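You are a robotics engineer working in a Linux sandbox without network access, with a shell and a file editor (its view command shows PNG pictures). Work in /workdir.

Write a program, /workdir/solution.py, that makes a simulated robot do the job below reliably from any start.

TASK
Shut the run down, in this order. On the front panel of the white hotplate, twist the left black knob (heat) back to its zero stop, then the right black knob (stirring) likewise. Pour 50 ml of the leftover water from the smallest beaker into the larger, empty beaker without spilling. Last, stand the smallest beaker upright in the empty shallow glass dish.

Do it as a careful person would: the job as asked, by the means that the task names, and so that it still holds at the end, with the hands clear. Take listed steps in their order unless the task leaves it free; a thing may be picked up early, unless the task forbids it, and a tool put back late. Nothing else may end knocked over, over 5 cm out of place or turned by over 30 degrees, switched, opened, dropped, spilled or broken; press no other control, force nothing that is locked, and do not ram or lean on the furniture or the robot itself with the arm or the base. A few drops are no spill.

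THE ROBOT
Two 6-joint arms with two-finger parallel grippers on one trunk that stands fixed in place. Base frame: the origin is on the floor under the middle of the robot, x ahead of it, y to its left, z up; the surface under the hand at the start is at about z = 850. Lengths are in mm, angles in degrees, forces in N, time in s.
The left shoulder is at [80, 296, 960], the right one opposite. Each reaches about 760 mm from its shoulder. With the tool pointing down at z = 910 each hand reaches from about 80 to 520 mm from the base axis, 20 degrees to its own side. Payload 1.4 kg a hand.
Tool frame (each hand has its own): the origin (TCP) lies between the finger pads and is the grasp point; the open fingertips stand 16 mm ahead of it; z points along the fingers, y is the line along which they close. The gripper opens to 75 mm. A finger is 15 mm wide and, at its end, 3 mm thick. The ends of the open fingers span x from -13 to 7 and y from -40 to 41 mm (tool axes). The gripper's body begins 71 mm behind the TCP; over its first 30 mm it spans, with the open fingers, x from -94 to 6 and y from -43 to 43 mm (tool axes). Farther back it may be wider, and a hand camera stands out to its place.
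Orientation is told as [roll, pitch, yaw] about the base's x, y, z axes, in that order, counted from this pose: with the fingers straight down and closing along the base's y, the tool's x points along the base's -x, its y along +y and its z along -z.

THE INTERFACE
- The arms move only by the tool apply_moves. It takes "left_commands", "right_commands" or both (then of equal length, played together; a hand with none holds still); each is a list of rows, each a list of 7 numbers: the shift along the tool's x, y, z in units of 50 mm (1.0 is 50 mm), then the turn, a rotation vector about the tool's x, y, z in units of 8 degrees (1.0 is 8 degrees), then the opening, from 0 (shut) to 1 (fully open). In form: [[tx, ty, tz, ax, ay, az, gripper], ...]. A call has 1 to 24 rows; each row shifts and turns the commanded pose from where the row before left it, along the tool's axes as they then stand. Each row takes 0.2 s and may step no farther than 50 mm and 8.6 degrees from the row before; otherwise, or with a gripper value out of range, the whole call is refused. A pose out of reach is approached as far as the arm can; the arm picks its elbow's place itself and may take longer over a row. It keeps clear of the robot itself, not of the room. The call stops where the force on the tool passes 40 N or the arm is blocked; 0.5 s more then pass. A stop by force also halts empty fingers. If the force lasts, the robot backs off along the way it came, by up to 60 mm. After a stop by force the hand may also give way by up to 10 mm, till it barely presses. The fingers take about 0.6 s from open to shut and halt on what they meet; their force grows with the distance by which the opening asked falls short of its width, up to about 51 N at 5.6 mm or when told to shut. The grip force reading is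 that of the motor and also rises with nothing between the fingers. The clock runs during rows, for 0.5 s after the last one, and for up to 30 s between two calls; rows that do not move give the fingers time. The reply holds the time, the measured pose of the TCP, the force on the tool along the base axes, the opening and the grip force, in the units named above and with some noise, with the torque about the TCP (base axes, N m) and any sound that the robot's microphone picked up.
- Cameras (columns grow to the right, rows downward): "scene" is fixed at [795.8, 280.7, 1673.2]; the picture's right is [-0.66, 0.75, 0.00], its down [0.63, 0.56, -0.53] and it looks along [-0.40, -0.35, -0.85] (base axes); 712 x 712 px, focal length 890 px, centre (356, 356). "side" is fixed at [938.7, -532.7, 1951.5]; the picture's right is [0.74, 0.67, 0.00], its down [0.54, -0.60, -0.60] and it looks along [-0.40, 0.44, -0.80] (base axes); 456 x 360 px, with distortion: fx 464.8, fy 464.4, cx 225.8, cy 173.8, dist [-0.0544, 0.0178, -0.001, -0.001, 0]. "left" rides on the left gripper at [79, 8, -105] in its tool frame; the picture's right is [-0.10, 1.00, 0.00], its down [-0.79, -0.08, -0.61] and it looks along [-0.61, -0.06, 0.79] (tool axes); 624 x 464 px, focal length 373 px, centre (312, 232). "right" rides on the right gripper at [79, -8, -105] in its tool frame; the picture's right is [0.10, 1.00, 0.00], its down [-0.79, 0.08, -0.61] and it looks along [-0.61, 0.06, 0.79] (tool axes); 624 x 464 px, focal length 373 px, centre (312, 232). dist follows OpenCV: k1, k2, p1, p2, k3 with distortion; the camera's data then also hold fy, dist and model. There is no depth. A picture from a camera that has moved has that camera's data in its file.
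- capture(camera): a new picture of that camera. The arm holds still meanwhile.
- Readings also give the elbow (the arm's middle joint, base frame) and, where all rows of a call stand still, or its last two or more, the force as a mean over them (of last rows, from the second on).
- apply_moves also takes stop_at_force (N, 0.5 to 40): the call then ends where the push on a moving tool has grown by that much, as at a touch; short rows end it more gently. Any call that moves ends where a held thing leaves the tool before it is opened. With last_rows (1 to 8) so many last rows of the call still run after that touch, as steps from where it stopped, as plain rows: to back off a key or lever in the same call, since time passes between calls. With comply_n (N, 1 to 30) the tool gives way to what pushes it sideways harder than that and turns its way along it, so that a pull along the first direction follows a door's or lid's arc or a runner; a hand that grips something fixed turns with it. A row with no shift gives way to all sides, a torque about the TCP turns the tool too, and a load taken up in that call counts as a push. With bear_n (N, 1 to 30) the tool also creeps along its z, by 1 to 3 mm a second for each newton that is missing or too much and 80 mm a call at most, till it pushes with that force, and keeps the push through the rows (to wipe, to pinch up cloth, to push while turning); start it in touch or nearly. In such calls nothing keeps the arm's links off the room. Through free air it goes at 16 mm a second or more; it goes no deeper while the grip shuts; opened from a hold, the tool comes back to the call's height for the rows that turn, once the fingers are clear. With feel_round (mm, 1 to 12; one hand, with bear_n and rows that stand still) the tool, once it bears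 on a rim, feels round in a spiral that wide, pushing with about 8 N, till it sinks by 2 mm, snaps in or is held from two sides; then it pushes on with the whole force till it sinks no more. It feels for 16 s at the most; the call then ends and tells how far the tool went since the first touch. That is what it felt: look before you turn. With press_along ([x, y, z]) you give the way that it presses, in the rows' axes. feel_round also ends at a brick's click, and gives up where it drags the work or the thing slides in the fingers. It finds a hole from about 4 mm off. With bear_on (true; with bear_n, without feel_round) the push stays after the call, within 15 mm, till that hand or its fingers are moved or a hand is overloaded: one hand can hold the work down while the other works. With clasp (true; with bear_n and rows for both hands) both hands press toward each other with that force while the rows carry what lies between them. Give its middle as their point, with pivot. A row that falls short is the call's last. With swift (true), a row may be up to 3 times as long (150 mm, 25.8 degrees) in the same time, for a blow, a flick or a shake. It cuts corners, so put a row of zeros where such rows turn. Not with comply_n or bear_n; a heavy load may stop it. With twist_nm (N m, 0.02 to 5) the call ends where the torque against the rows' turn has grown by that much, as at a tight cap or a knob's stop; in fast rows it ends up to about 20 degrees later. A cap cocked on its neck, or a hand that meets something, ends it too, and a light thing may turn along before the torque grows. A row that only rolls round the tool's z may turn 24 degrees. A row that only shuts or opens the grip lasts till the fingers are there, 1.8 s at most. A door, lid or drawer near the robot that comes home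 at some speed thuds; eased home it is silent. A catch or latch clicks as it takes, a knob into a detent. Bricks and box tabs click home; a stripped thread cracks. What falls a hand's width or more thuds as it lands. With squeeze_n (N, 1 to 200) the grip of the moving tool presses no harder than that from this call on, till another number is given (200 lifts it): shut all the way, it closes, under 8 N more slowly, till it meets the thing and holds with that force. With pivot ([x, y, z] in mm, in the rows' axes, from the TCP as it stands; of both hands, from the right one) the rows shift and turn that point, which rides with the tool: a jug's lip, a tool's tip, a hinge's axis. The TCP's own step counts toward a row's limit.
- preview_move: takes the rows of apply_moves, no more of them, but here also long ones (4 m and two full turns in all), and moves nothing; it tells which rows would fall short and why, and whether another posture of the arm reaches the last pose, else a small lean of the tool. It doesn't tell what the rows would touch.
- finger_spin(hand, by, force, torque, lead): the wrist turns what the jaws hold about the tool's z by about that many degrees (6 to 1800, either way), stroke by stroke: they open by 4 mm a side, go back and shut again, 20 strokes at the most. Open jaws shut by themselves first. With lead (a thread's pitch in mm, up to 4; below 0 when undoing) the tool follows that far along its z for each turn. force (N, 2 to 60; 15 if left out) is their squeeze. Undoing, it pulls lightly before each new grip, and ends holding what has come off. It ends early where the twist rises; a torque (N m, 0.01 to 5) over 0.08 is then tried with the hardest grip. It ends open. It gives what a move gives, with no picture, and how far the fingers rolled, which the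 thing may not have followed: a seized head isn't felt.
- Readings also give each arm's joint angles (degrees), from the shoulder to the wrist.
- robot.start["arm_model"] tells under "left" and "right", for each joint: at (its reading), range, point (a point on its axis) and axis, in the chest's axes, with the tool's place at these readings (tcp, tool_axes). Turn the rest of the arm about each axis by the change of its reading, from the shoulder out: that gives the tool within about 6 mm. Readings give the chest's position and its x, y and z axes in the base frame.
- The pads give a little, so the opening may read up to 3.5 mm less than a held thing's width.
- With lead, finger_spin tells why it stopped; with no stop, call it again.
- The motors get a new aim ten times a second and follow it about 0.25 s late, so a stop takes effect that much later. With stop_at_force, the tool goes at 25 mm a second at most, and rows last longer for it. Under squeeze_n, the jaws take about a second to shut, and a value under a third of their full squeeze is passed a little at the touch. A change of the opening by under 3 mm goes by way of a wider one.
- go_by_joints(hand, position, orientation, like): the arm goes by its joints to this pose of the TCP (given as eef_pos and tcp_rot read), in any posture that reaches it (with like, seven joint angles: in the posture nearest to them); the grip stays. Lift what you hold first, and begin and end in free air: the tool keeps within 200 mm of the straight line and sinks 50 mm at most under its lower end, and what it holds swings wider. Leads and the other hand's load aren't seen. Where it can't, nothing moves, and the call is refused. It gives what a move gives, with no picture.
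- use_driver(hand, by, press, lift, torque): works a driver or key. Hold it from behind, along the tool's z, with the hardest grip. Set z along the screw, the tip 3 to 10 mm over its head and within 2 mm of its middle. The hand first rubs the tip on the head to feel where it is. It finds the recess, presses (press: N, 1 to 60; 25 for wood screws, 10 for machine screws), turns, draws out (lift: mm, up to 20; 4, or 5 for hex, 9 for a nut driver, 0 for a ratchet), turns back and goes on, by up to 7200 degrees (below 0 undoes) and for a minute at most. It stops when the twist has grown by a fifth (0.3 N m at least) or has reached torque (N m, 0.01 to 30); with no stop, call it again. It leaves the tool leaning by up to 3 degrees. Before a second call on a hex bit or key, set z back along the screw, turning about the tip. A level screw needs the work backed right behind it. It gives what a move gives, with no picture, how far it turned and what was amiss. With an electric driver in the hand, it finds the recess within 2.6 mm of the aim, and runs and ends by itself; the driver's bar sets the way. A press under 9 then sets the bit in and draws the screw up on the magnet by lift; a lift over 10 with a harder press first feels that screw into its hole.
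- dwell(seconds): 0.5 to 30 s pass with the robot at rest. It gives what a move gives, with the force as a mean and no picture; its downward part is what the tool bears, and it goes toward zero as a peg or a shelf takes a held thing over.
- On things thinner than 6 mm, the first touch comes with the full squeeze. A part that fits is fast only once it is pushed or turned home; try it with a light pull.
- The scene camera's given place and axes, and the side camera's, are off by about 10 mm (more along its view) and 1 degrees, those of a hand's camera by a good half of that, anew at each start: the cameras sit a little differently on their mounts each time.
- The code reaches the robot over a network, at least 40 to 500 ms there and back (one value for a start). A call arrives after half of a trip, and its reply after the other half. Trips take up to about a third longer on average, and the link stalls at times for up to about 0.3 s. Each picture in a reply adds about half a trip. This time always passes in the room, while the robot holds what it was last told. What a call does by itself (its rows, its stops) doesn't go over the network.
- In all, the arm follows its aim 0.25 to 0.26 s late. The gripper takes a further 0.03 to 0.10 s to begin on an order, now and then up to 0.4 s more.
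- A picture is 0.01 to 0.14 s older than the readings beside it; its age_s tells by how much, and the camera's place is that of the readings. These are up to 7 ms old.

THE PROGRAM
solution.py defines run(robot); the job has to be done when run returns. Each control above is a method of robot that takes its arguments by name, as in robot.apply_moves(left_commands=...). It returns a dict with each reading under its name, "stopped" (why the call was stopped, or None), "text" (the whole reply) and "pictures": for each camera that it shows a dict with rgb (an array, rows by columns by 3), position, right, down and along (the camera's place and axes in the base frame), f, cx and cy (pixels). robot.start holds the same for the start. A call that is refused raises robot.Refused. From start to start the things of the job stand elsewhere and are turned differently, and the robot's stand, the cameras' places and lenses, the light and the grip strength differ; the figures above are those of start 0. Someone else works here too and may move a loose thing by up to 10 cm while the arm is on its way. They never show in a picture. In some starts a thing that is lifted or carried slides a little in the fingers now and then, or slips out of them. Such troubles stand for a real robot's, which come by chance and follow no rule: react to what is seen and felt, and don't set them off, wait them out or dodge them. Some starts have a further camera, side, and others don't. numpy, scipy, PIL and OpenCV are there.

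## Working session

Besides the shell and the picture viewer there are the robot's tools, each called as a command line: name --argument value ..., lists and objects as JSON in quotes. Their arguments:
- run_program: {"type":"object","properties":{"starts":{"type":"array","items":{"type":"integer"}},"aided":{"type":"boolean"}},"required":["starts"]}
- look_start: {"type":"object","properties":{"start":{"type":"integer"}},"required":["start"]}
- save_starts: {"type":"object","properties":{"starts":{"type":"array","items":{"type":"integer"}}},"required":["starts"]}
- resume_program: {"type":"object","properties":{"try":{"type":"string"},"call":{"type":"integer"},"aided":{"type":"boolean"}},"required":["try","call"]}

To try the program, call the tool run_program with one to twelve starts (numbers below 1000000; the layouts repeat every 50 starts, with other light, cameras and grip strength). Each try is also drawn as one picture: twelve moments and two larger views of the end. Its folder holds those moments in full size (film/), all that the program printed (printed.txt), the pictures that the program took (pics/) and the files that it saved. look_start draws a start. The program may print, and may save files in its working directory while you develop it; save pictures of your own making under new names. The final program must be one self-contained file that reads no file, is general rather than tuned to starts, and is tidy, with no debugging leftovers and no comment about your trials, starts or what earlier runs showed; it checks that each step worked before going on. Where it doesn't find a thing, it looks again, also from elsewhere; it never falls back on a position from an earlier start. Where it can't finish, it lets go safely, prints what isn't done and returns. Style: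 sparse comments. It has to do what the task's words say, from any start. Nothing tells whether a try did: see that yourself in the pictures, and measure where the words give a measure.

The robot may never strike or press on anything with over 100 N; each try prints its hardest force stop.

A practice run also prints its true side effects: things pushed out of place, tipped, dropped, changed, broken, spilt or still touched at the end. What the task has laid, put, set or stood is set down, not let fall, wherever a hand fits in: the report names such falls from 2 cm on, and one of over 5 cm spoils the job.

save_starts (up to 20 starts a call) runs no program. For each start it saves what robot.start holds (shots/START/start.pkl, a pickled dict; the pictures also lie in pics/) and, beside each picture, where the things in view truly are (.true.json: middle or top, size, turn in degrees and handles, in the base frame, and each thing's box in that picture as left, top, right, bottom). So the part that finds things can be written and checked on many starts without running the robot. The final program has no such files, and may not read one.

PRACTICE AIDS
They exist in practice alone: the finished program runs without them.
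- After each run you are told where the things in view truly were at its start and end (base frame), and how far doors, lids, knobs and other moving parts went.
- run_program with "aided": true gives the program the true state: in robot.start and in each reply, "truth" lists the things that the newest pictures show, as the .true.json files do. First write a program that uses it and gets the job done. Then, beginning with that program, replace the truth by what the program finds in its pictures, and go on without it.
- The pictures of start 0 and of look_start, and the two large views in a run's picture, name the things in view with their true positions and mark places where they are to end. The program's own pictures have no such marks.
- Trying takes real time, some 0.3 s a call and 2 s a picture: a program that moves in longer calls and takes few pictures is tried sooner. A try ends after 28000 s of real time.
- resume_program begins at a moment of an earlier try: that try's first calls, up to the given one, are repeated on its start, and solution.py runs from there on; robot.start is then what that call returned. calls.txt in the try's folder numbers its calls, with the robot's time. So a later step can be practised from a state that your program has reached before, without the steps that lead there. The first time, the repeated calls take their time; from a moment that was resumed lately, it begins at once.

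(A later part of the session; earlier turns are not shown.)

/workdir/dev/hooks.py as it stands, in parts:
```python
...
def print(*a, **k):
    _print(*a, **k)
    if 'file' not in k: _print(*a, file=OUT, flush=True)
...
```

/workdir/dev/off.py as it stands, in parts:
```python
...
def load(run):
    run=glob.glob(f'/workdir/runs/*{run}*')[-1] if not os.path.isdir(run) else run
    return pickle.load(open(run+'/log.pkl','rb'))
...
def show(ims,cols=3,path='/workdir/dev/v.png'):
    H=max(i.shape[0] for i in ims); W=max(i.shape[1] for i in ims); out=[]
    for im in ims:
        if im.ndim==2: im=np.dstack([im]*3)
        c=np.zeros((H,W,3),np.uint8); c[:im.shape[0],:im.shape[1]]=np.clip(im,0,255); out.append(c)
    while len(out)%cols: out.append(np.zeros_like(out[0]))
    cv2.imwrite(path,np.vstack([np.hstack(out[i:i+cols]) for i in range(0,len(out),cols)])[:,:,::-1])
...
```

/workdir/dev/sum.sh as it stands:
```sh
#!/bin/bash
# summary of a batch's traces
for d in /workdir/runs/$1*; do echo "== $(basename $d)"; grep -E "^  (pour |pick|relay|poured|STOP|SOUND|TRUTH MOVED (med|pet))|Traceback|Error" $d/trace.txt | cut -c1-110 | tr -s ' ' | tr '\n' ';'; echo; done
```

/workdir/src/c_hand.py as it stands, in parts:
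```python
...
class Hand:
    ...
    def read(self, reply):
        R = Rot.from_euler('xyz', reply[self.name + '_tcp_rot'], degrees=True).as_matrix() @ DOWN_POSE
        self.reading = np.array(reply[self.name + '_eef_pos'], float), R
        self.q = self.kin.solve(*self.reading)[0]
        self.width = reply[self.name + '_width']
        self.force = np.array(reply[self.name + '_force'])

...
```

run_program --starts '[230,231,232,233,234,236,237,238,239,200,204,205]' --aided true

```text
start 230: the program ran to its end; ended at 229 s after 143 calls; force stops 0; side effects: none; picture: runs/025_start230/film.png
truly, at the start (base frame, mm): heat knob middle [664.0, 138.0, 922.0], turned to 90.0 degrees (shut 0.0, open 280.0); stirring speed knob middle [664.0, 92.0, 922.0], turned to 90.0 degrees (shut 0.0, open 280.0); small beaker middle [481.0, -50.0, 886.0], turned 86.0 degrees; medium beaker middle [512.0, -187.0, 898.0], turned -11.0 degrees; petri dish middle [578.0, 89.0, 857.0], turned -175.0 degrees; red crocodile clip middle [621.0, -521.0, 855.0], turned 0.0 degrees; purge tube connector middle [732.0, 115.0, 1019.0], turned -90.0 degrees; hotplate stirrer middle [758.0, 115.0, 1051.0], turned -90.0 degrees; paper strip middle [798.0, -368.0, 850.0], its own corners [[768.0, -96.0, 850.0], [769.0, -640.0, 850.0], [827.0, -640.0, 850.0], [826.0, -96.0, 850.0]], 100% lying open; purge tube middle [765.0, 162.0, 1036.0]; cell stand middle [800.0, 118.0, 953.0], turned -90.0 degrees; glass cell middle [811.0, 108.0, 988.0], turned -90.0 degrees; cell cap middle [798.0, 115.0, 1024.0], turned -90.0 degrees
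truly, at the end (base frame, mm): heat knob middle [664.0, 138.0, 922.0], turned to -0.0 degrees (shut 0.0, open 280.0); stirring speed knob middle [664.0, 92.0, 922.0], turned to -0.0 degrees (shut 0.0, open 280.0); small beaker middle [583.0, 89.0, 890.0], turned 85.0 degrees; medium beaker middle [512.0, -187.0, 898.0], turned -11.0 degrees; petri dish middle [581.0, 91.0, 857.0], turned -176.0 degrees; purge tube connector middle [732.0, 115.0, 1019.0], turned -90.0 degrees; red crocodile clip middle [621.0, -521.0, 855.0], turned 0.0 degrees; purge tube middle [765.0, 162.0, 1036.0]
truly, parts that move: heat knob turns from 0 (shut) to 280 (open) degrees: 90 at the start, -0 to 90.2 on the way, -0 at the end; stirring speed knob turns from 0 (shut) to 280 (open) degrees: 90 at the start, -0 to 90 on the way, -0 at the end; boss head clamp slides from -40 (shut) to 60 (open) mm: -20 at the start, -20 to -20 on the way, -20 at the end; clamp thumb screw turns from 0 (shut) to 180 (open) degrees: 0 at the start, 0 to 0 on the way, 0 at the end
Done, with about 50 ml poured.

start 231: the program ran to its end; ended at 305 s after 141 calls; force stops 0; side effects: none; picture: runs/025_start231/film.png
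truly, at the start (base frame, mm): heat knob middle [664.0, 188.0, 922.0], turned to 90.0 degrees (shut 0.0, open 280.0); stirring speed knob middle [664.0, 142.0, 922.0], turned to 90.0 degrees (shut 0.0, open 280.0); small beaker middle [462.0, 0.0, 886.0], turned 90.0 degrees; medium beaker middle [556.0, -139.0, 898.0], turned -72.0 degrees; petri dish middle [466.0, 126.0, 857.0], turned 94.0 degrees; red crocodile clip middle [621.0, -471.0, 855.0], turned 0.0 degrees; purge tube connector middle [732.0, 165.0, 1019.0], turned -90.0 degrees; hotplate stirrer middle [758.0, 165.0, 1051.0], turned -90.0 degrees; paper strip middle [798.0, -318.0, 850.0], its own corners [[768.0, -46.0, 850.0], [769.0, -590.0, 850.0], [827.0, -590.0, 850.0], [826.0, -46.0, 850.0]], 100% lying open; purge tube middle [765.0, 212.0, 1036.0]; cell stand middle [800.0, 168.0, 953.0], turned -90.0 degrees; vent tube middle [802.0, 248.0, 1028.0]; glass cell middle [811.0, 158.0, 988.0], turned -90.0 degrees; cell cap middle [798.0, 165.0, 1024.0], turned -90.0 degrees
truly, at the end (base frame, mm): heat knob middle [664.0, 188.0, 922.0], turned to 0.0 degrees (shut 0.0, open 280.0); stirring speed knob middle [664.0, 142.0, 922.0], turned to 0.0 degrees (shut 0.0, open 280.0); small beaker middle [464.0, 125.0, 890.0], turned 100.0 degrees; medium beaker middle [556.0, -139.0, 898.0], turned -72.0 degrees; petri dish middle [466.0, 126.0, 857.0], turned 94.0 degrees; red crocodile clip middle [621.0, -471.0, 855.0], turned 0.0 degrees; purge tube connector middle [732.0, 165.0, 1019.0], turned -90.0 degrees; purge tube middle [765.0, 212.0, 1036.0]
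truly, parts that move: heat knob turns from 0 (shut) to 280 (open) degrees: 90 at the start, -0 to 90 on the way, 0 at the end; stirring speed knob turns from 0 (shut) to 280 (open) degrees: 90 at the start, -0 to 90 on the way, 0 at the end; boss head clamp slides from -40 (shut) to 60 (open) mm: -20 at the start, -20 to -20 on the way, -20 at the end; clamp thumb screw turns from 0 (shut) to 180 (open) degrees: 0 at the start, 0 to 0 on the way, 0 at the end
Done, with about 49 ml poured.

start 232: the program ran to its end; ended at 332 s after 186 calls; force stops 0; side effects: none; picture: runs/025_start232/film.png
truly, at the start (base frame, mm): heat knob middle [714.0, 188.0, 922.0], turned to 90.0 degrees (shut 0.0, open 280.0); stirring speed knob middle [714.0, 142.0, 922.0], turned to 90.0 degrees (shut 0.0, open 280.0); small beaker middle [603.0, 24.0, 886.0], turned 3.0 degrees; medium beaker middle [598.0, -247.0, 898.0], turned 153.0 degrees; petri dish middle [439.0, 201.0, 857.0], turned 170.0 degrees; purge tube connector middle [782.0, 165.0, 1019.0], turned -90.0 degrees; hotplate stirrer middle [808.0, 165.0, 1051.0], turned -90.0 degrees
truly, at the end (base frame, mm): heat knob middle [714.0, 188.0, 922.0], turned to 0.0 degrees (shut 0.0, open 280.0); stirring speed knob middle [714.0, 142.0, 922.0], turned to 0.1 degrees (shut 0.0, open 280.0); small beaker middle [441.0, 201.0, 890.0], turned 60.0 degrees; medium beaker middle [598.0, -247.0, 898.0], turned 153.0 degrees; petri dish middle [443.0, 203.0, 857.0], turned 167.0 degrees
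truly, parts that move: heat knob turns from 0 (shut) to 280 (open) degrees: 90 at the start, -0 to 90 on the way, 0 at the end; stirring speed knob turns from 0 (shut) to 280 (open) degrees: 90 at the start, -0 to 90 on the way, 0.1 at the end; boss head clamp slides from -40 (shut) to 60 (open) mm: -20 at the start, -20 to -20 on the way, -20 at the end; clamp thumb screw turns from 0 (shut) to 180 (open) degrees: 0 at the start, 0 to 0 on the way, 0 at the end
Done, with about 50 ml poured.

start 233: the program ran to its end; ended at 291 s after 182 calls; force stops 0; side effects: none; picture: runs/025_start233/film.png
truly, at the start (base frame, mm): heat knob middle [714.0, 188.0, 922.0], turned to 90.0 degrees (shut 0.0, open 280.0); stirring speed knob middle [714.0, 142.0, 922.0], turned to 90.0 degrees (shut 0.0, open 280.0); small beaker middle [566.0, 114.0, 886.0], turned -86.0 degrees; medium beaker middle [556.0, -144.0, 898.0], turned 106.0 degrees; petri dish middle [519.0, -9.0, 857.0], turned 118.0 degrees; red crocodile clip middle [671.0, -471.0, 855.0], turned 0.0 degrees; purge tube connector middle [782.0, 165.0, 1019.0], turned -90.0 degrees; hotplate stirrer middle [808.0, 165.0, 1051.0], turned -90.0 degrees
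truly, at the end (base frame, mm): heat knob middle [714.0, 188.0, 922.0], turned to 0.0 degrees (shut 0.0, open 280.0); stirring speed knob middle [714.0, 142.0, 922.0], turned to -0.0 degrees (shut 0.0, open 280.0); small beaker middle [517.0, -9.0, 890.0], turned -93.0 degrees; medium beaker middle [556.0, -144.0, 898.0], turned 106.0 degrees; petri dish middle [519.0, -9.0, 857.0], turned 118.0 degrees; red crocodile clip middle [671.0, -471.0, 855.0], turned 0.0 degrees
truly, parts that move: heat knob turns from 0 (shut) to 280 (open) degrees: 90 at the start, -0 to 90 on the way, 0 at the end; stirring speed knob turns from 0 (shut) to 280 (open) degrees: 90 at the start, -0 to 90 on the way, -0 at the end; boss head clamp slides from -40 (shut) to 60 (open) mm: -20 at the start, -20 to -20 on the way, -20 at the end; clamp thumb screw turns from 0 (shut) to 180 (open) degrees: 0 at the start, 0 to 0 on the way, 0 at the end
Done, with about 49 ml poured.

start 234: the program ran to its end; ended at 413 s after 204 calls; force stops 0; side effects: none; picture: runs/025_start234/film.png
truly, at the start (base frame, mm): heat knob middle [664.0, 188.0, 922.0], turned to 90.0 degrees (shut 0.0, open 280.0); stirring speed knob middle [664.0, 142.0, 922.0], turned to 90.0 degrees (shut 0.0, open 280.0); small beaker middle [552.0, -20.0, 886.0], turned 78.0 degrees; medium beaker middle [489.0, -129.0, 898.0], turned -162.0 degrees; petri dish middle [446.0, 12.0, 857.0], turned -61.0 degrees; red crocodile clip middle [621.0, -471.0, 855.0], turned 0.0 degrees; purge tube connector middle [732.0, 165.0, 1019.0], turned -90.0 degrees; hotplate stirrer middle [758.0, 165.0, 1051.0], turned -90.0 degrees; paper strip middle [798.0, -318.0, 850.0], its own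 corners [[768.0, -46.0, 850.0], [769.0, -590.0, 850.0], [827.0, -590.0, 850.0], [826.0, -46.0, 850.0]], 100% lying open; purge tube middle [765.0, 212.0, 1036.0]; cell stand middle [800.0, 168.0, 953.0], turned -90.0 degrees; glass cell middle [811.0, 158.0, 988.0], turned -90.0 degrees; cell cap middle [798.0, 165.0, 1024.0], turned -90.0 degrees
truly, at the end (base frame, mm): heat knob middle [664.0, 188.0, 922.0], turned to 0.0 degrees (shut 0.0, open 280.0); stirring speed knob middle [664.0, 142.0, 922.0], turned to 0.1 degrees (shut 0.0, open 280.0); small beaker middle [453.0, -252.0, 886.0], turned 105.0 degrees; medium beaker middle [489.0, -129.0, 898.0], turned -162.0 degrees; petri dish middle [446.0, 12.0, 857.0], turned -61.0 degrees; red crocodile clip middle [621.0, -471.0, 855.0], turned 0.0 degrees; purge tube connector middle [732.0, 165.0, 1019.0], turned -90.0 degrees
truly, parts that move: heat knob turns from 0 (shut) to 280 (open) degrees: 90 at the start, -0 to 90 on the way, 0 at the end; stirring speed knob turns from 0 (shut) to 280 (open) degrees: 90 at the start, -0 to 90 on the way, 0.1 at the end; boss head clamp slides from -40 (shut) to 60 (open) mm: -20 at the start, -20 to -20 on the way, -20 at the end; clamp thumb screw turns from 0 (shut) to 180 (open) degrees: 0 at the start, 0 to 0 on the way, 0 at the end
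Starting the step over: the beaker has slid in the fingers.
Starting the step over: the beaker has slid in the fingers.
Starting the step over: the beaker has slid in the fingers.
Stopped: the small beaker cannot be taken to where it is needed. Not done: pour the water, stand the beaker in the dish.

start 236: the program ran to its end; ended at 274 s after 170 calls; force stops 0; side effects: none; picture: runs/025_start236/film.png
truly, at the start (base frame, mm): heat knob middle [664.0, 138.0, 922.0], turned to 90.0 degrees (shut 0.0, open 280.0); stirring speed knob middle [664.0, 92.0, 922.0], turned to 90.0 degrees (shut 0.0, open 280.0); small beaker middle [579.0, 67.0, 886.0], turned -117.0 degrees; medium beaker middle [486.0, -186.0, 898.0], turned -124.0 degrees; petri dish middle [460.0, 54.0, 857.0], turned -14.0 degrees; red crocodile clip middle [621.0, -521.0, 855.0], turned 0.0 degrees; purge tube connector middle [732.0, 115.0, 1019.0], turned -90.0 degrees; hotplate stirrer middle [758.0, 115.0, 1051.0], turned -90.0 degrees; paper strip middle [798.0, -368.0, 850.0], its own corners [[768.0, -96.0, 850.0], [769.0, -640.0, 850.0], [827.0, -640.0, 850.0], [826.0, -96.0, 850.0]], 100% lying open; purge tube middle [765.0, 162.0, 1036.0]; cell stand middle [800.0, 118.0, 953.0], turned -90.0 degrees; vent tube connector middle [798.0, 152.0, 1004.0], turned -90.0 degrees; glass cell middle [811.0, 108.0, 988.0], turned -90.0 degrees; vent tube middle [802.0, 198.0, 1028.0]; cell cap middle [798.0, 115.0, 1024.0], turned -90.0 degrees
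truly, at the end (base frame, mm): heat knob middle [664.0, 138.0, 922.0], turned to 0.0 degrees (shut 0.0, open 280.0); stirring speed knob middle [664.0, 92.0, 922.0], turned to 0.2 degrees (shut 0.0, open 280.0); small beaker middle [459.0, 50.0, 890.0], turned -106.0 degrees; medium beaker middle [486.0, -186.0, 898.0], turned -124.0 degrees; petri dish middle [460.0, 54.0, 857.0], turned -14.0 degrees; purge tube connector middle [731.0, 115.0, 1019.0], turned -90.0 degrees; purge tube middle [765.0, 162.0, 1036.0]
truly, parts that move: heat knob turns from 0 (shut) to 280 (open) degrees: 90 at the start, -0 to 90 on the way, 0 at the end; stirring speed knob turns from 0 (shut) to 280 (open) degrees: 90 at the start, -0 to 90.3 on the way, 0.2 at the end; boss head clamp slides from -40 (shut) to 60 (open) mm: -20 at the start, -20 to -20 on the way, -20 at the end; clamp thumb screw turns from 0 (shut) to 180 (open) degrees: 0 at the start, 0 to 0 on the way, 0 at the end
Done, with about 49 ml poured.

start 237: the program ran to its end; ended at 292 s after 162 calls; force stops 0; side effects: none; picture: runs/025_start237/film.png
truly, at the start (base frame, mm): heat knob middle [664.0, 138.0, 922.0], turned to 90.0 degrees (shut 0.0, open 280.0); stirring speed knob middle [664.0, 92.0, 922.0], turned to 90.0 degrees (shut 0.0, open 280.0); small beaker middle [583.0, 73.0, 886.0], turned 13.0 degrees; medium beaker middle [518.0, -237.0, 898.0], turned -46.0 degrees; petri dish middle [414.0, 18.0, 857.0], turned -61.0 degrees; red crocodile clip middle [621.0, -521.0, 855.0], turned 0.0 degrees; purge tube connector middle [732.0, 115.0, 1019.0], turned -90.0 degrees; hotplate stirrer middle [758.0, 115.0, 1051.0], turned -90.0 degrees; purge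 tube middle [765.0, 162.0, 1036.0]; cell stand middle [800.0, 118.0, 953.0], turned -90.0 degrees; glass cell middle [811.0, 108.0, 988.0], turned -90.0 degrees; vent tube middle [802.0, 198.0, 1028.0]; cell cap middle [798.0, 115.0, 1024.0], turned -90.0 degrees
truly, at the end (base frame, mm): heat knob middle [664.0, 138.0, 922.0], turned to 0.0 degrees (shut 0.0, open 280.0); stirring speed knob middle [664.0, 92.0, 922.0], turned to 0.2 degrees (shut 0.0, open 280.0); small beaker middle [413.0, 18.0, 890.0], turned 10.0 degrees; medium beaker middle [518.0, -237.0, 898.0], turned -46.0 degrees; petri dish middle [414.0, 18.0, 857.0], turned -61.0 degrees; purge tube connector middle [732.0, 115.0, 1019.0], turned -90.0 degrees; red crocodile clip middle [621.0, -521.0, 855.0], turned 0.0 degrees
truly, parts that move: heat knob turns from 0 (shut) to 280 (open) degrees: 90 at the start, -0 to 90 on the way, 0 at the end; stirring speed knob turns from 0 (shut) to 280 (open) degrees: 90 at the start, -0 to 90.1 on the way, 0.2 at the end; boss head clamp slides from -40 (shut) to 60 (open) mm: -20 at the start, -20 to -20 on the way, -20 at the end; clamp thumb screw turns from 0 (shut) to 180 (open) degrees: 0 at the start, 0 to 0 on the way, 0 at the end
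Done, with about 49 ml poured.

start 238: the program ran to its end; ended at 318 s after 186 calls; force stops 0; side effects: none; picture: runs/025_start238/film.png
truly, at the start (base frame, mm): heat knob middle [664.0, 188.0, 922.0], turned to 90.0 degrees (shut 0.0, open 280.0); stirring speed knob middle [664.0, 142.0, 922.0], turned to 90.0 degrees (shut 0.0, open 280.0); small beaker middle [503.0, -15.0, 886.0], turned 163.0 degrees; medium beaker middle [585.0, -168.0, 898.0], turned 34.0 degrees; petri dish middle [417.0, 132.0, 857.0], turned -20.0 degrees; red crocodile clip middle [621.0, -471.0, 855.0], turned 0.0 degrees; purge tube connector middle [732.0, 165.0, 1019.0], turned -90.0 degrees; hotplate stirrer middle [758.0, 165.0, 1051.0], turned -90.0 degrees; paper strip middle [798.0, -318.0, 850.0], its own corners [[768.0, -46.0, 850.0], [769.0, -590.0, 850.0], [827.0, -590.0, 850.0], [826.0, -46.0, 850.0]], 100% lying open; purge tube middle [765.0, 212.0, 1036.0]; cell stand middle [800.0, 168.0, 953.0], turned -90.0 degrees; vent tube middle [802.0, 248.0, 1028.0]; glass cell middle [811.0, 158.0, 988.0], turned -90.0 degrees; cell cap middle [798.0, 165.0, 1024.0], turned -90.0 degrees
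truly, at the end (base frame, mm): heat knob middle [664.0, 188.0, 922.0], turned to 0.0 degrees (shut 0.0, open 280.0); stirring speed knob middle [664.0, 142.0, 922.0], turned to -0.0 degrees (shut 0.0, open 280.0); small beaker middle [416.0, 133.0, 890.0], turned -174.0 degrees; medium beaker middle [585.0, -168.0, 898.0], turned 34.0 degrees; petri dish middle [419.0, 134.0, 857.0], turned -20.0 degrees; red crocodile clip middle [621.0, -471.0, 855.0], turned 0.0 degrees; purge tube connector middle [732.0, 165.0, 1019.0], turned -90.0 degrees; purge tube middle [765.0, 212.0, 1036.0]
truly, parts that move: heat knob turns from 0 (shut) to 280 (open) degrees: 90 at the start, -0 to 90 on the way, 0 at the end; stirring speed knob turns from 0 (shut) to 280 (open) degrees: 90 at the start, -0 to 90 on the way, -0 at the end; boss head clamp slides from -40 (shut) to 60 (open) mm: -20 at the start, -20 to -20 on the way, -20 at the end; clamp thumb screw turns from 0 (shut) to 180 (open) degrees: 0 at the start, 0 to 0 on the way, 0 at the end
Starting the step over: the beaker has slid in the fingers.
Done, with about 50 ml poured.

start 239: the program ran to its end; ended at 250 s after 137 calls; force stops 0; side effects: none; picture: runs/025_start239/film.png
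truly, at the start (base frame, mm): heat knob middle [664.0, 188.0, 922.0], turned to 90.0 degrees (shut 0.0, open 280.0); stirring speed knob middle [664.0, 142.0, 922.0], turned to 90.0 degrees (shut 0.0, open 280.0); small beaker middle [503.0, -122.0, 886.0], turned 131.0 degrees; medium beaker middle [594.0, -216.0, 898.0], turned -4.0 degrees; petri dish middle [448.0, 42.0, 857.0], turned 56.0 degrees; red crocodile clip middle [621.0, -471.0, 855.0], turned 0.0 degrees; purge tube connector middle [732.0, 165.0, 1019.0], turned -90.0 degrees; hotplate stirrer middle [758.0, 165.0, 1051.0], turned -90.0 degrees; paper strip middle [798.0, -318.0, 850.0], its own corners [[768.0, -46.0, 850.0], [769.0, -590.0, 850.0], [827.0, -590.0, 850.0], [826.0, -46.0, 850.0]], 100% lying open; purge tube middle [765.0, 212.0, 1036.0]; cell stand middle [800.0, 168.0, 953.0], turned -90.0 degrees; vent tube middle [802.0, 248.0, 1028.0]; glass cell middle [811.0, 158.0, 988.0], turned -90.0 degrees; cell cap middle [798.0, 165.0, 1024.0], turned -90.0 degrees
truly, at the end (base frame, mm): heat knob middle [664.0, 188.0, 922.0], turned to 0.0 degrees (shut 0.0, open 280.0); stirring speed knob middle [664.0, 142.0, 922.0], turned to -0.0 degrees (shut 0.0, open 280.0); small beaker middle [449.0, 41.0, 890.0], turned 146.0 degrees; medium beaker middle [594.0, -216.0, 898.0], turned -4.0 degrees; petri dish middle [451.0, 44.0, 857.0], turned 56.0 degrees; red crocodile clip middle [621.0, -471.0, 855.0], turned 0.0 degrees; purge tube connector middle [732.0, 165.0, 1019.0], turned -90.0 degrees; purge tube middle [765.0, 212.0, 1036.0]
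truly, parts that move: heat knob turns from 0 (shut) to 280 (open) degrees: 90 at the start, -0 to 90 on the way, 0 at the end; stirring speed knob turns from 0 (shut) to 280 (open) degrees: 90 at the start, -0 to 90 on the way, -0 at the end; boss head clamp slides from -40 (shut) to 60 (open) mm: -20 at the start, -20 to -20 on the way, -20 at the end; clamp thumb screw turns from 0 (shut) to 180 (open) degrees: 0 at the start, 0 to 0 on the way, 0 at the end
Done, with about 51 ml poured.

start 200: the program ran to its end; ended at 238 s after 151 calls; force stops 0; side effects: none; picture: runs/025_start200/film.png
truly, at the start (base frame, mm): heat knob middle [664.0, 138.0, 922.0], turned to 90.0 degrees (shut 0.0, open 280.0); stirring speed knob middle [664.0, 92.0, 922.0], turned to 90.0 degrees (shut 0.0, open 280.0); small beaker middle [510.0, -155.0, 886.0], turned -95.0 degrees; medium beaker middle [529.0, -276.0, 898.0], turned 82.0 degrees; petri dish middle [511.0, -29.0, 857.0], turned 8.0 degrees; red crocodile clip middle [621.0, -521.0, 855.0], turned 0.0 degrees; purge tube connector middle [732.0, 115.0, 1019.0], turned -90.0 degrees; hotplate stirrer middle [758.0, 115.0, 1051.0], turned -90.0 degrees; paper strip middle [798.0, -368.0, 850.0], its own corners [[768.0, -96.0, 850.0], [769.0, -640.0, 850.0], [827.0, -640.0, 850.0], [826.0, -96.0, 850.0]], 100% lying open; purge tube middle [765.0, 162.0, 1036.0]; cell stand middle [800.0, 118.0, 953.0], turned -90.0 degrees; glass cell middle [811.0, 108.0, 988.0], turned -90.0 degrees; vent tube middle [802.0, 198.0, 1028.0]; cell cap middle [798.0, 115.0, 1024.0], turned -90.0 degrees
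truly, at the end (base frame, mm): heat knob middle [664.0, 138.0, 922.0], turned to 0.0 degrees (shut 0.0, open 280.0); stirring speed knob middle [664.0, 92.0, 922.0], turned to -0.0 degrees (shut 0.0, open 280.0); small beaker middle [508.0, -32.0, 890.0], turned -63.0 degrees; medium beaker middle [529.0, -276.0, 898.0], turned 82.0 degrees; petri dish middle [511.0, -29.0, 857.0], turned 7.0 degrees; purge tube connector middle [732.0, 115.0, 1019.0], turned -90.0 degrees
truly, parts that move: heat knob turns from 0 (shut) to 280 (open) degrees: 90 at the start, -0 to 90 on the way, 0 at the end; stirring speed knob turns from 0 (shut) to 280 (open) degrees: 90 at the start, -0 to 90 on the way, -0 at the end; boss head clamp slides from -40 (shut) to 60 (open) mm: -20 at the start, -20 to -20 on the way, -20 at the end; clamp thumb screw turns from 0 (shut) to 180 (open) degrees: 0 at the start, 0 to 0 on the way, 0 at the end
Done, with about 49 ml poured.

start 204: the program ran to its end; ended at 228 s after 137 calls; force stops 0; side effects: none; picture: runs/025_start204/film.png
truly, at the start (base frame, mm): heat knob middle [614.0, 238.0, 922.0], turned to 90.0 degrees (shut 0.0, open 280.0); stirring speed knob middle [614.0, 192.0, 922.0], turned to 90.0 degrees (shut 0.0, open 280.0); small beaker middle [515.0, 14.0, 886.0], turned 37.0 degrees; medium beaker middle [501.0, -197.0, 898.0], turned -64.0 degrees; petri dish middle [384.0, 56.0, 857.0], turned 149.0 degrees; purge tube connector middle [682.0, 215.0, 1019.0], turned -90.0 degrees; hotplate stirrer middle [708.0, 215.0, 1051.0], turned -90.0 degrees; paper strip middle [748.0, -268.0, 850.0], its own corners [[718.0, 4.0, 850.0], [719.0, -540.0, 850.0], [777.0, -540.0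, 850.0], [776.0, 4.0, 850.0]], 100% lying open; purge tube middle [715.0, 262.0, 1036.0]; cell stand middle [750.0, 218.0, 953.0], turned -90.0 degrees; glass cell middle [761.0, 208.0, 988.0], turned -90.0 degrees; vent tube middle [752.0, 298.0, 1028.0]; cell cap middle [748.0, 215.0, 1024.0], turned -90.0 degrees; red lead middle [645.0, -612.0, 852.0]; rinse beaker middle [802.0, 350.0, 895.0], turned -108.0 degrees
truly, at the end (base frame, mm): heat knob middle [614.0, 238.0, 922.0], turned to 0.0 degrees (shut 0.0, open 280.0); stirring speed knob middle [614.0, 192.0, 922.0], turned to -0.0 degrees (shut 0.0, open 280.0); small beaker middle [384.0, 56.0, 890.0], turned 45.0 degrees; medium beaker middle [501.0, -197.0, 898.0], turned -64.0 degrees; petri dish middle [384.0, 56.0, 857.0], turned 149.0 degrees; purge tube connector middle [682.0, 215.0, 1019.0], turned -90.0 degrees; purge tube middle [715.0, 262.0, 1036.0]; cell cap middle [748.0, 215.0, 1024.0], turned -90.0 degrees; hotplate stirrer middle [708.0, 215.0, 1051.0], turned -90.0 degrees; vent tube connector middle [748.0, 252.0, 1004.0], turned -90.0 degrees; glass cell middle [761.0, 208.0, 988.0], turned -90.0 degrees; vent tube middle [752.0, 298.0, 1028.0]; cell stand middle [750.0, 218.0, 953.0], turned -90.0 degrees
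truly, parts that move: heat knob turns from 0 (shut) to 280 (open) degrees: 90 at the start, -0 to 90 on the way, 0 at the end; stirring speed knob turns from 0 (shut) to 280 (open) degrees: 90 at the start, -0 to 90 on the way, -0 at the end; boss head clamp slides from -40 (shut) to 60 (open) mm: -20 at the start, -20 to -20 on the way, -20 at the end; clamp thumb screw turns from 0 (shut) to 180 (open) degrees: 0 at the start, 0 to 0 on the way, 0 at the end
Done, with about 50 ml poured.

start 205: the program ran to its end; ended at 322 s after 194 calls; force stops 0; side effects: none; picture: runs/025_start205/film.png
truly, at the start (base frame, mm): heat knob middle [714.0, 188.0, 922.0], turned to 90.0 degrees (shut 0.0, open 280.0); stirring speed knob middle [714.0, 142.0, 922.0], turned to 90.0 degrees (shut 0.0, open 280.0); small beaker middle [544.0, -1.0, 886.0], turned 129.0 degrees; medium beaker middle [613.0, -159.0, 898.0], turned 103.0 degrees; petri dish middle [514.0, 202.0, 857.0], turned 110.0 degrees; purge tube connector middle [782.0, 165.0, 1019.0], turned -90.0 degrees; hotplate stirrer middle [808.0, 165.0, 1051.0], turned -90.0 degrees
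truly, at the end (base frame, mm): heat knob middle [714.0, 188.0, 922.0], turned to 0.0 degrees (shut 0.0, open 280.0); stirring speed knob middle [714.0, 142.0, 922.0], turned to 0.1 degrees (shut 0.0, open 280.0); small beaker middle [512.0, 197.0, 890.0], turned 150.0 degrees; medium beaker middle [613.0, -159.0, 898.0], turned 103.0 degrees; petri dish middle [514.0, 202.0, 857.0], turned 110.0 degrees; red crocodile clip middle [671.0, -471.0, 855.0], turned 0.0 degrees
truly, parts that move: heat knob turns from 0 (shut) to 280 (open) degrees: 90 at the start, -0 to 90 on the way, 0 at the end; stirring speed knob turns from 0 (shut) to 280 (open) degrees: 90 at the start, -0 to 90 on the way, 0.1 at the end; boss head clamp slides from -40 (shut) to 60 (open) mm: -20 at the start, -20 to -20 on the way, -20 at the end; clamp thumb screw turns from 0 (shut) to 180 (open) degrees: 0 at the start, 0 to 0 on the way, 0 at the end
Starting the step over: the beaker has slid in the fingers.
Done, with about 49 ml poured.
```

```bash
cd /workdir && bash dev/sum.sh 025 | cut -c1-420; grep -v "watch\|scene\|track larger\|track dish\|^      c" runs/025_start234/trace.txt | sed -n '/pick/,$p' | cut -c1-150
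```

```text
== 025_start200
 pick 133.75 right Hold(41.0,0,[ 6. 0. -40.]) -2.45; pour right 23.00 45; poured 28.73 0.36; poured 49.49 0.37;
== 025_start204
 pick 135.55 right Hold(41.0,0,[ 6. 0. -40.]) 39.24; pour right 32.80 45; poured 27.49 0.00; poured 49.86 -0.15;
== 025_start205
 pick 118.83 right Hold(36.0,0,[ 6. 0. -40.]) 31.77; relay 71.86 [540. 0.] 32.02; pick 119.22 right Hold(36.0,0,[ 6. 0. -40.]) 31.88; pour right 34.48 55; poured 27.34 -0.48; poured 48.69 -0.78;
== 025_start230
 pick 135.55 right Hold(41.0,0,[ 6. 0. -40.]) 27.20; pour right 35.22 45; poured 32.70 2.58; poured 49.68 2.58; TRUTH MOVED petri dish [578.0, 89.0, 857.0] [581.0, 91.0, 857.0] call 137;
== 025_start231
 pick 135.15 right Hold(41.0,0,[ 6. 0. -40.]) 36.57; pour right 47.62 45; poured 33.07 2.57; poured 49.25 2.12;
== 025_start232
 pick 126.41 right Hold(41.0,0,[ 6. 0. -40.]) 31.27; pour right 35.42 45; poured 27.49 0.00; poured 50.33 0.31; TRUTH MOVED petri dish [439.0, 201.0, 857.0] [441.0, 205.0, 857.0] call 180;
== 025_start233
 pick 124.66 right Hold(41.0,0,[ 6. 0. -40.]) 39.33; pour right 47.60 45; poured 29.02 0.61; poured 48.95 0.45;
== 025_start234
 pick 115.06 right Hold(47.0,0,[ 6. 0. -40.]) -15.63; pour right 51.55 45; relay 71.84 [ 465. -275.] 3.53; pick 136.15 right Hold(41.0,0,[ 6. 0. -40.]) 3.62; pour right 41.55 45; relay 70.58 [ 465. -250.] 7.04; relay 71.65 [ 465. -250.] 7.04; pick 135.15 right Hold(41.0,0,[ 6. 0. -40.]) 6.94; relay 71.11 [ 465. -250.] 7.04; pick 135.15 right Hold(41.0,0,[ 6. 0. -40.]) 7.00; relay 71.80 [ 465. -250.] 7.04;
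== 025_start236
 pick 119.99 right Hold(41.0,0,[ 6. 0. -40.]) 30.79; pour right 35.49 45; poured 27.04 0.12; poured 48.70 -0.49;
== 025_start237
 pick 129.67 right Hold(41.0,0,[ 6. 0. -40.]) 45.25; pour right 27.59 45; poured 29.59 1.09; poured 49.28 0.94;
== 025_start238
 pick 134.79 right Hold(41.0,0,[ 6. 0. -40.]) 33.08; pour right 44.19 45; relay 71.52 [ 515. -300.] 0.01; pick 134.79 right Hold(41.0,0,[ 6. 0. -40.]) -0.01; pour right 44.19 45; poured 25.22 -0.83; poured 49.76 -1.14;
== 025_start239
 pick 135.15 right Hold(41.0,0,[ 6. 0. -40.]) 22.16; pour right 38.95 45; poured 27.55 0.00; poured 51.12 0.63;
  pick 115.06 right Hold(47.0,0,[  6.   0. -40.]) -15.63
[32] c87 t163 look right sure True score 118 jump [ 1.  -1.7 -0.4] [-0.1  0.2 -0.1] tcp [479.1   3.2 948.4]
  track small beaker [559.  -17.5] c 0.51 seen 1.00 err [7.  2.5] TARGET
[34] c91 t168 look right sure True score 55 jump [-0.6 -0.6 -0.8] [ 0.  -0.1  0.1] tcp [500.1  -1.3 889.9]
  track small beaker [564.  -19.5] c 0.61 seen 1.00 err [12.   0.5] TARGET
[36] c94 t171 look right sure True score 53 jump [-0.9  1.5  0.2] [ 0.  -0.   0.1] tcp [558.1 -16.3 890.3]
  track small beaker [563. -19.] c 0.66 seen 1.00 err [11.  1.] TARGET
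  closed 52.10
[37] c97 t176 look right sure True score 92 jump [-0.9  0.4 -0.6] [-0.1  0.2  0.1] tcp [558.1 -16.  926.9]
  hold Hold(47.0,0,[  4.8   0.  -40.3]) 0.64 centre [562.7 -17.2 922.1] tilt 0.46 err [9.7 0.8 0.1] true tilt 1
  pour right 51.55 45
[39] c101 t186 look right sure True score 96 jump [0.9 0.4 1.8] [-0.1  0.  -0.1] tcp [ 462.6 -271.7 1014. ]
  refit Hold(47.0,0,[  3.3   1.  -40. ]) 0.46 Hold(49.0,-2,[  2.8   0.5 -39.8]) 0.57
  refit Hold(47.0,0,[  3.3   1.  -40. ]) 0.46 Hold(54.0,-1,[  0.3   1.  -39.5]) 0.56
  hold Hold(54.0,-1,[  0.3   1.  -39.5]) 0.56 centre [ 462.3 -270.5 1010.1] tilt 7.09 err [8.3 1.5 0.1] true tilt 1
Starting the step over: the beaker has slid in the fingers.
  taker 49.75 right Hold(41.0,0,[  6.   0. -40.])
  relay 71.84 [ 465. -275.] 3.53
[42] c106 t207 look right sure True score 112 jump [ 0.9 -0.6 -0.3] [ 0.1 -0.  -0.2] tcp [ 464.9 -277.6  931.2]
  hold Hold(54.0,-1,[ -1.2   1.  -39.5]) 0.69 centre [ 463.6 -276.6  927.2] tilt 0.03 err [6.6 2.4 0.2] true tilt 6
  down [1.9 1.4 2.3] [-0.3 -0.2  1.8]
  TRUTH MOVED small beaker [460.0, -276.0, 887.0] [465.0, -276.0, 887.0] call 110
  down [ 6.5 -0.7  1.4] [1.  0.6 1.8]
[44] c115 t222 look right sure True score 140 jump [ 0.1  0.9 -0.3] [ 0.  -0.   0.1] tcp [ 392.8 -280.7  948.1]
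  track small beaker [ 476.  -273.7] c 0.57 seen 1.00 err [9.  2.3] TARGET
  taker 49.75 right Hold(41.0,0,[  6.   0. -40.])
  pick 136.15 right Hold(41.0,0,[  6.   0. -40.]) 3.62
[46] c118 t230 look right sure True score 122 jump [-0.1 -0.4  0.1] [-0.1 -0.   0.1] tcp [ 390.  -278.2  950.3]
  track small beaker [ 476.5 -274.2] c 0.56 seen 1.00 err [9.5 1.8] TARGET
[48] c121 t234 look right sure True score 46 jump [ 1.  -0.6 -0.3] [ 0.  -0.1 -0. ] tcp [ 415.3 -279.7  889.4]
  track small beaker [ 479.  -274.7] c 0.56 seen 1.00 err [12.   1.3] TARGET
[50] c124 t238 look right sure True score 46 jump [ 0.2 -1.1  0.6] [ 0.   0.  -0.1] tcp [ 471.9 -276.8  889.3]
  track small beaker [ 478.5 -274.2] c 0.64 seen 1.00 err [11.5  1.8] TARGET
  closed 51.80
[51] c127 t243 look right sure True score 87 jump [-0.5  1.1 -0.2] [ 0.1  0.1 -0. ] tcp [ 472.8 -275.5  930. ]
  hold Hold(41.3,0,[  7.    0.5 -39.4]) 0.60 centre [ 479.8 -274.6  926.2] tilt 0.34 err [12.8  1.4  0.2] true tilt 0
  pour right 41.55 45
[54] c133 t254 look right sure True score 74 jump [-0.1  0.9  0.1] [-0.1 -0.   0.1] tcp [ 435.8 -263.8 1008.1]
  refit Hold(41.3,0,[  5.5   1.  -37.9]) 0.06 Hold(28.3,-4,[  0.5  -0.5 -49.8]) 0.20
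  hold Hold(41.3,0,[  5.5   1.  -37.9]) 0.06 centre [ 439.3 -259.4 1005.8] tilt 0.39 err [ 7.3  1.6 34.8] true tilt 8
[56] c137 t260 look right sure True score 76 jump [-0.3 -0.5  0.1] [-0.1  0.1 -0.2] tcp [ 488.2 -219.4  986.3]
  refit Hold(41.3,0,[  7.5   1.5 -38.2]) 0.09 Hold(47.3,0,[ -4.    0.5 -66. ]) 0.22
  hold Hold(41.3,0,[  7.5   1.5 -38.2]) 0.09 centre [ 492.9 -213.3  983.7] tilt 0.25 err [ 7.9  3.7 34.7] true tilt 8
  level [(50.5, 0.35), (62.0, 0.19), (58.5, 0.17), (72.0, -0.27)]
  tilt 47.20 46.64
[57] c139 t265 look right sure True score 81 jump [ 0.5  0.5 -0.8] [-0.   0.3  0. ] tcp [ 490.4 -175.2  995.7]
  refit Hold(41.3,0,[  4.    1.  -40.9]) 0.23 Hold(38.3,-2,[  1.   -1.  -43.1]) 0.30
  refit Hold(41.3,0,[  4.    1.  -40.9]) 0.23 Hold(55.3,-1,[  9.5   1.5 -64.8]) 0.36
  hold Hold(55.3,-1,[  9.5   1.5 -64.8]) 0.36 centre [ 499.8 -185.9  968.3] tilt 36.90 err [14.8 17.1  1.3] true tilt 41
  tilt 0 0.59
Starting the step over: the beaker has slid in the fingers.
  taker 48.75 right Hold(41.0,0,[  6.   0. -40.])
  relay 70.58 [ 465. -250.] 7.04
[59] c143 t286 look right sure True score 113 jump [ 0.2 -0.5  0.1] [ 0.2 -0.1  0. ] tcp [ 457.2 -254.2  955.3]
  refit Hold(55.3,-1,[  6.5   2.  -64.5]) 0.39 Hold(42.3,1,[  2.    1.  -67.6]) 0.50
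  hold Hold(42.3,1,[  2.    1.  -67.6]) 0.50 centre [ 452.  -255.   923.5] tilt 13.14 err [6.  3.  6.5] true tilt 6
Starting the step over: the beaker has slid in the fingers.
  taker 48.75 right Hold(41.0,0,[  6.   0. -40.])
  relay 71.65 [ 465. -250.] 7.04
[61] c146 t301 look right sure True score 93 jump [-0.3  0.  -0.2] [-0.1  0.   0.1] tcp [ 462.  -250.9  957.2]
  hold Hold(42.3,1,[  2.5   0.  -67.9]) 0.31 centre [ 464.5 -250.5  924.8] tilt 0.09 err [5.5 0.5 4.8] true tilt 7
  down [3.7 0.6 6.5] [-0.6  0.4  2.2]
  down [8.2 1.5 6.9] [-0.7 -1.   2.7]
[63] c155 t316 look right sure True score 122 jump [0.3 0.2 0.1] [ 0.1 -0.2  0.1] tcp [ 390.2 -258.3  980.5]
  track small beaker [ 483.2 -248.5] c 0.42 seen 1.00 err [4.2 1.5] TARGET
  taker 48.75 right Hold(41.0,0,[  6.   0. -40.])
  pick 135.15 right Hold(41.0,0,[  6.   0. -40.]) 6.94
[65] c158 t324 look right sure True score 121 jump [-0.1 -0.7  0. ] [ 0.1 -0.  -0.2] tcp [ 395.9 -259.1  949.9]
  track small beaker [ 488.7 -247.5] c 0.53 seen 1.00 err [9.7 2.5] TARGET
[67] c162 t329 look right sure True score 47 jump [0.3 0.1 0.2] [-0.1 -0.1 -0. ] tcp [ 428.  -254.5  890.2]
  track small beaker [ 492.2 -248.5] c 0.56 seen 1.00 err [13.2  1.5] TARGET
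[69] c165 t332 look right sure True score 47 jump [-0.1  0.5  0.1] [0.1 0.  0.1] tcp [ 486.1 -248.4  890.7]
  track small beaker [ 490.2 -248. ] c 0.64 seen 1.00 err [11.2  2. ] TARGET
  closed 51.80
[70] c168 t337 look right sure True score 85 jump [-0.2  0.7 -0.7] [-0.1  0.2  0.1] tcp [ 487.1 -248.1  930.2]
  hold Hold(40.9,0,[  3.3   0.  -39.5]) 0.61 centre [ 490.4 -247.7  926.2] tilt 0.06 err [11.4  2.3  0.2] true tilt 0
  taker 48.75 right Hold(41.0,0,[  6.   0. -40.])
  relay 71.11 [ 465. -250.] 7.04
[72] c171 t352 look right sure True score 88 jump [ 0.2 -1.   0.2] [ 0.  -0.  -0.1] tcp [ 464.4 -251.2  933.6]
  hold Hold(40.9,0,[  3.3   0.  -39.5]) 0.63 centre [ 467.7 -250.8  929.6] tilt 0.49 err [10.7  2.2  0.6] true tilt 1
  down [ 0.4  0.6 -0.1] [-0.6 -0.4  1.3]
[74] c179 t366 look right sure True score 122 jump [0.4 0.2 0.1] [ 0.  -0.1  0.1] tcp [ 383.6 -259.4  947.7]
  track small beaker [ 463.9 -250.4] c 0.55 seen 1.00 err [8.9 1.6] TARGET
  taker 48.75 right Hold(41.0,0,[  6.   0. -40.])
  pick 135.15 right Hold(41.0,0,[  6.   0. -40.]) 7.00
[76] c182 t373 look right sure True score 114 jump [-0.1 -0.1 -0.3] [-0.  -0.1 -0. ] tcp [ 380.1 -260.3  950.5]
  track small beaker [ 464.9 -250.4] c 0.58 seen 1.00 err [9.9 1.6] TARGET
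[78] c186 t378 look right sure True score 45 jump [ 0.2 -0.4  0. ] [-0.  -0.   0.1] tcp [ 404.9 -258.6  889.3]
  track small beaker [ 465.9 -251.4] c 0.55 seen 1.00 err [10.9  0.6] TARGET
[80] c189 t381 look right sure True score 45 jump [-0.2 -0.7  0.4] [ 0.   0.1 -0.2] tcp [ 459.5 -253.4  890.4]
  track small beaker [ 465.9 -250.4] c 0.61 seen 1.00 err [10.9  1.6] TARGET
  closed 52.00
[81] c192 t387 look right sure True score 86 jump [-0.   0.8 -0.4] [-0.   0.2  0.1] tcp [ 460.8 -252.5  930.6]
  hold Hold(41.5,0,[  7.2   0.5 -40.7]) 0.60 centre [ 467.9 -251.2  925.4] tilt 0.16 err [11.9  1.8 -0.6] true tilt 0
Stopped: the small beaker cannot be taken to where it is needed. Not done: pour the water, stand the beaker in the dish.
  relay 71.80 [ 465. -250.] 7.04
[83] c195 t397 look right sure True score 87 jump [-0.  -0.3  0. ] [-0.  -0.  -0.1] tcp [ 458.8 -251.3  933.3]
  hold Hold(41.5,0,[  7.2   0.5 -40.7]) 0.59 centre [ 465.9 -249.9  928.2] tilt 0.26 err [11.9  2.1  0.2] true tilt 0
  down [ 0.4  0.1 -0.3] [ 0.  -0.6  0.7]
[85] c202 t410 look right sure True score 123 jump [ 0.  -0.   0.3] [ 0.  -0.2  0. ] tcp [ 380.1 -260.   950.8]
  track small beaker [ 462.9 -249.9] c 0.56 seen 1.00 err [9.9 2.1] TARGET
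```

```bash
cd /workdir && cat > dev/sl.py <<'E'
exec(open('dev/off.py').read())
L=load(sys.argv[1])['log']; ims=[]
for i in map(int,sys.argv[2:]):
    e=L[i]; t=e['truth']['small beaker']; p,R=e['tool']
    print(i,e['width'],t['centre'],t.get('tilt'),{k:v for k,v in t.items() if k not in('name','centre','box')},p)
    ims.append((255*(e['pic']['rgb'][::-1,::-1]/255.)**(1/1.4)))
show(ims,3)
E
python dev/sl.py 025_start234 39 51 54 56 57 61
```

```text
39 51.4 [454.0, -272.0, 1010.0] 1 {'size': [56.0, 54.0, 71.0], 'yaw': 150.0, 'tilt': 1, 'foot_top_z': [974.0, 1046.0]} [ 462.6 -271.7 1014. ]
51 51.8 [467.0, -276.0, 926.0] 0 {'size': [56.0, 54.0, 71.0], 'yaw': 102.0, 'tilt': 0, 'foot_top_z': [891.0, 962.0]} [ 472.8 -275.5  930. ]
54 53.2 [432.0, -261.0, 971.0] 8 {'size': [56.0, 54.0, 71.0], 'yaw': 144.0, 'tilt': 8, 'foot_top_z': [931.0, 1011.0]} [ 435.8 -263.8 1008.1]
56 53.2 [485.0, -217.0, 949.0] 8 {'size': [56.0, 54.0, 71.0], 'yaw': 144.0, 'tilt': 8, 'foot_top_z': [909.0, 989.0]} [ 488.2 -219.4  986.3]
57 53.2 [485.0, -203.0, 967.0] 41 {'size': [56.0, 54.0, 71.0], 'yaw': 155.0, 'tilt': 41, 'foot_top_z': [914.0, 1019.0]} [ 490.4 -175.2  995.7]
61 53.2 [459.0, -251.0, 920.0] 7 {'size': [56.0, 54.0, 71.0], 'yaw': 110.0, 'tilt': 7, 'foot_top_z': [881.0, 959.0]} [ 462.  -250.9  957.2]
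```

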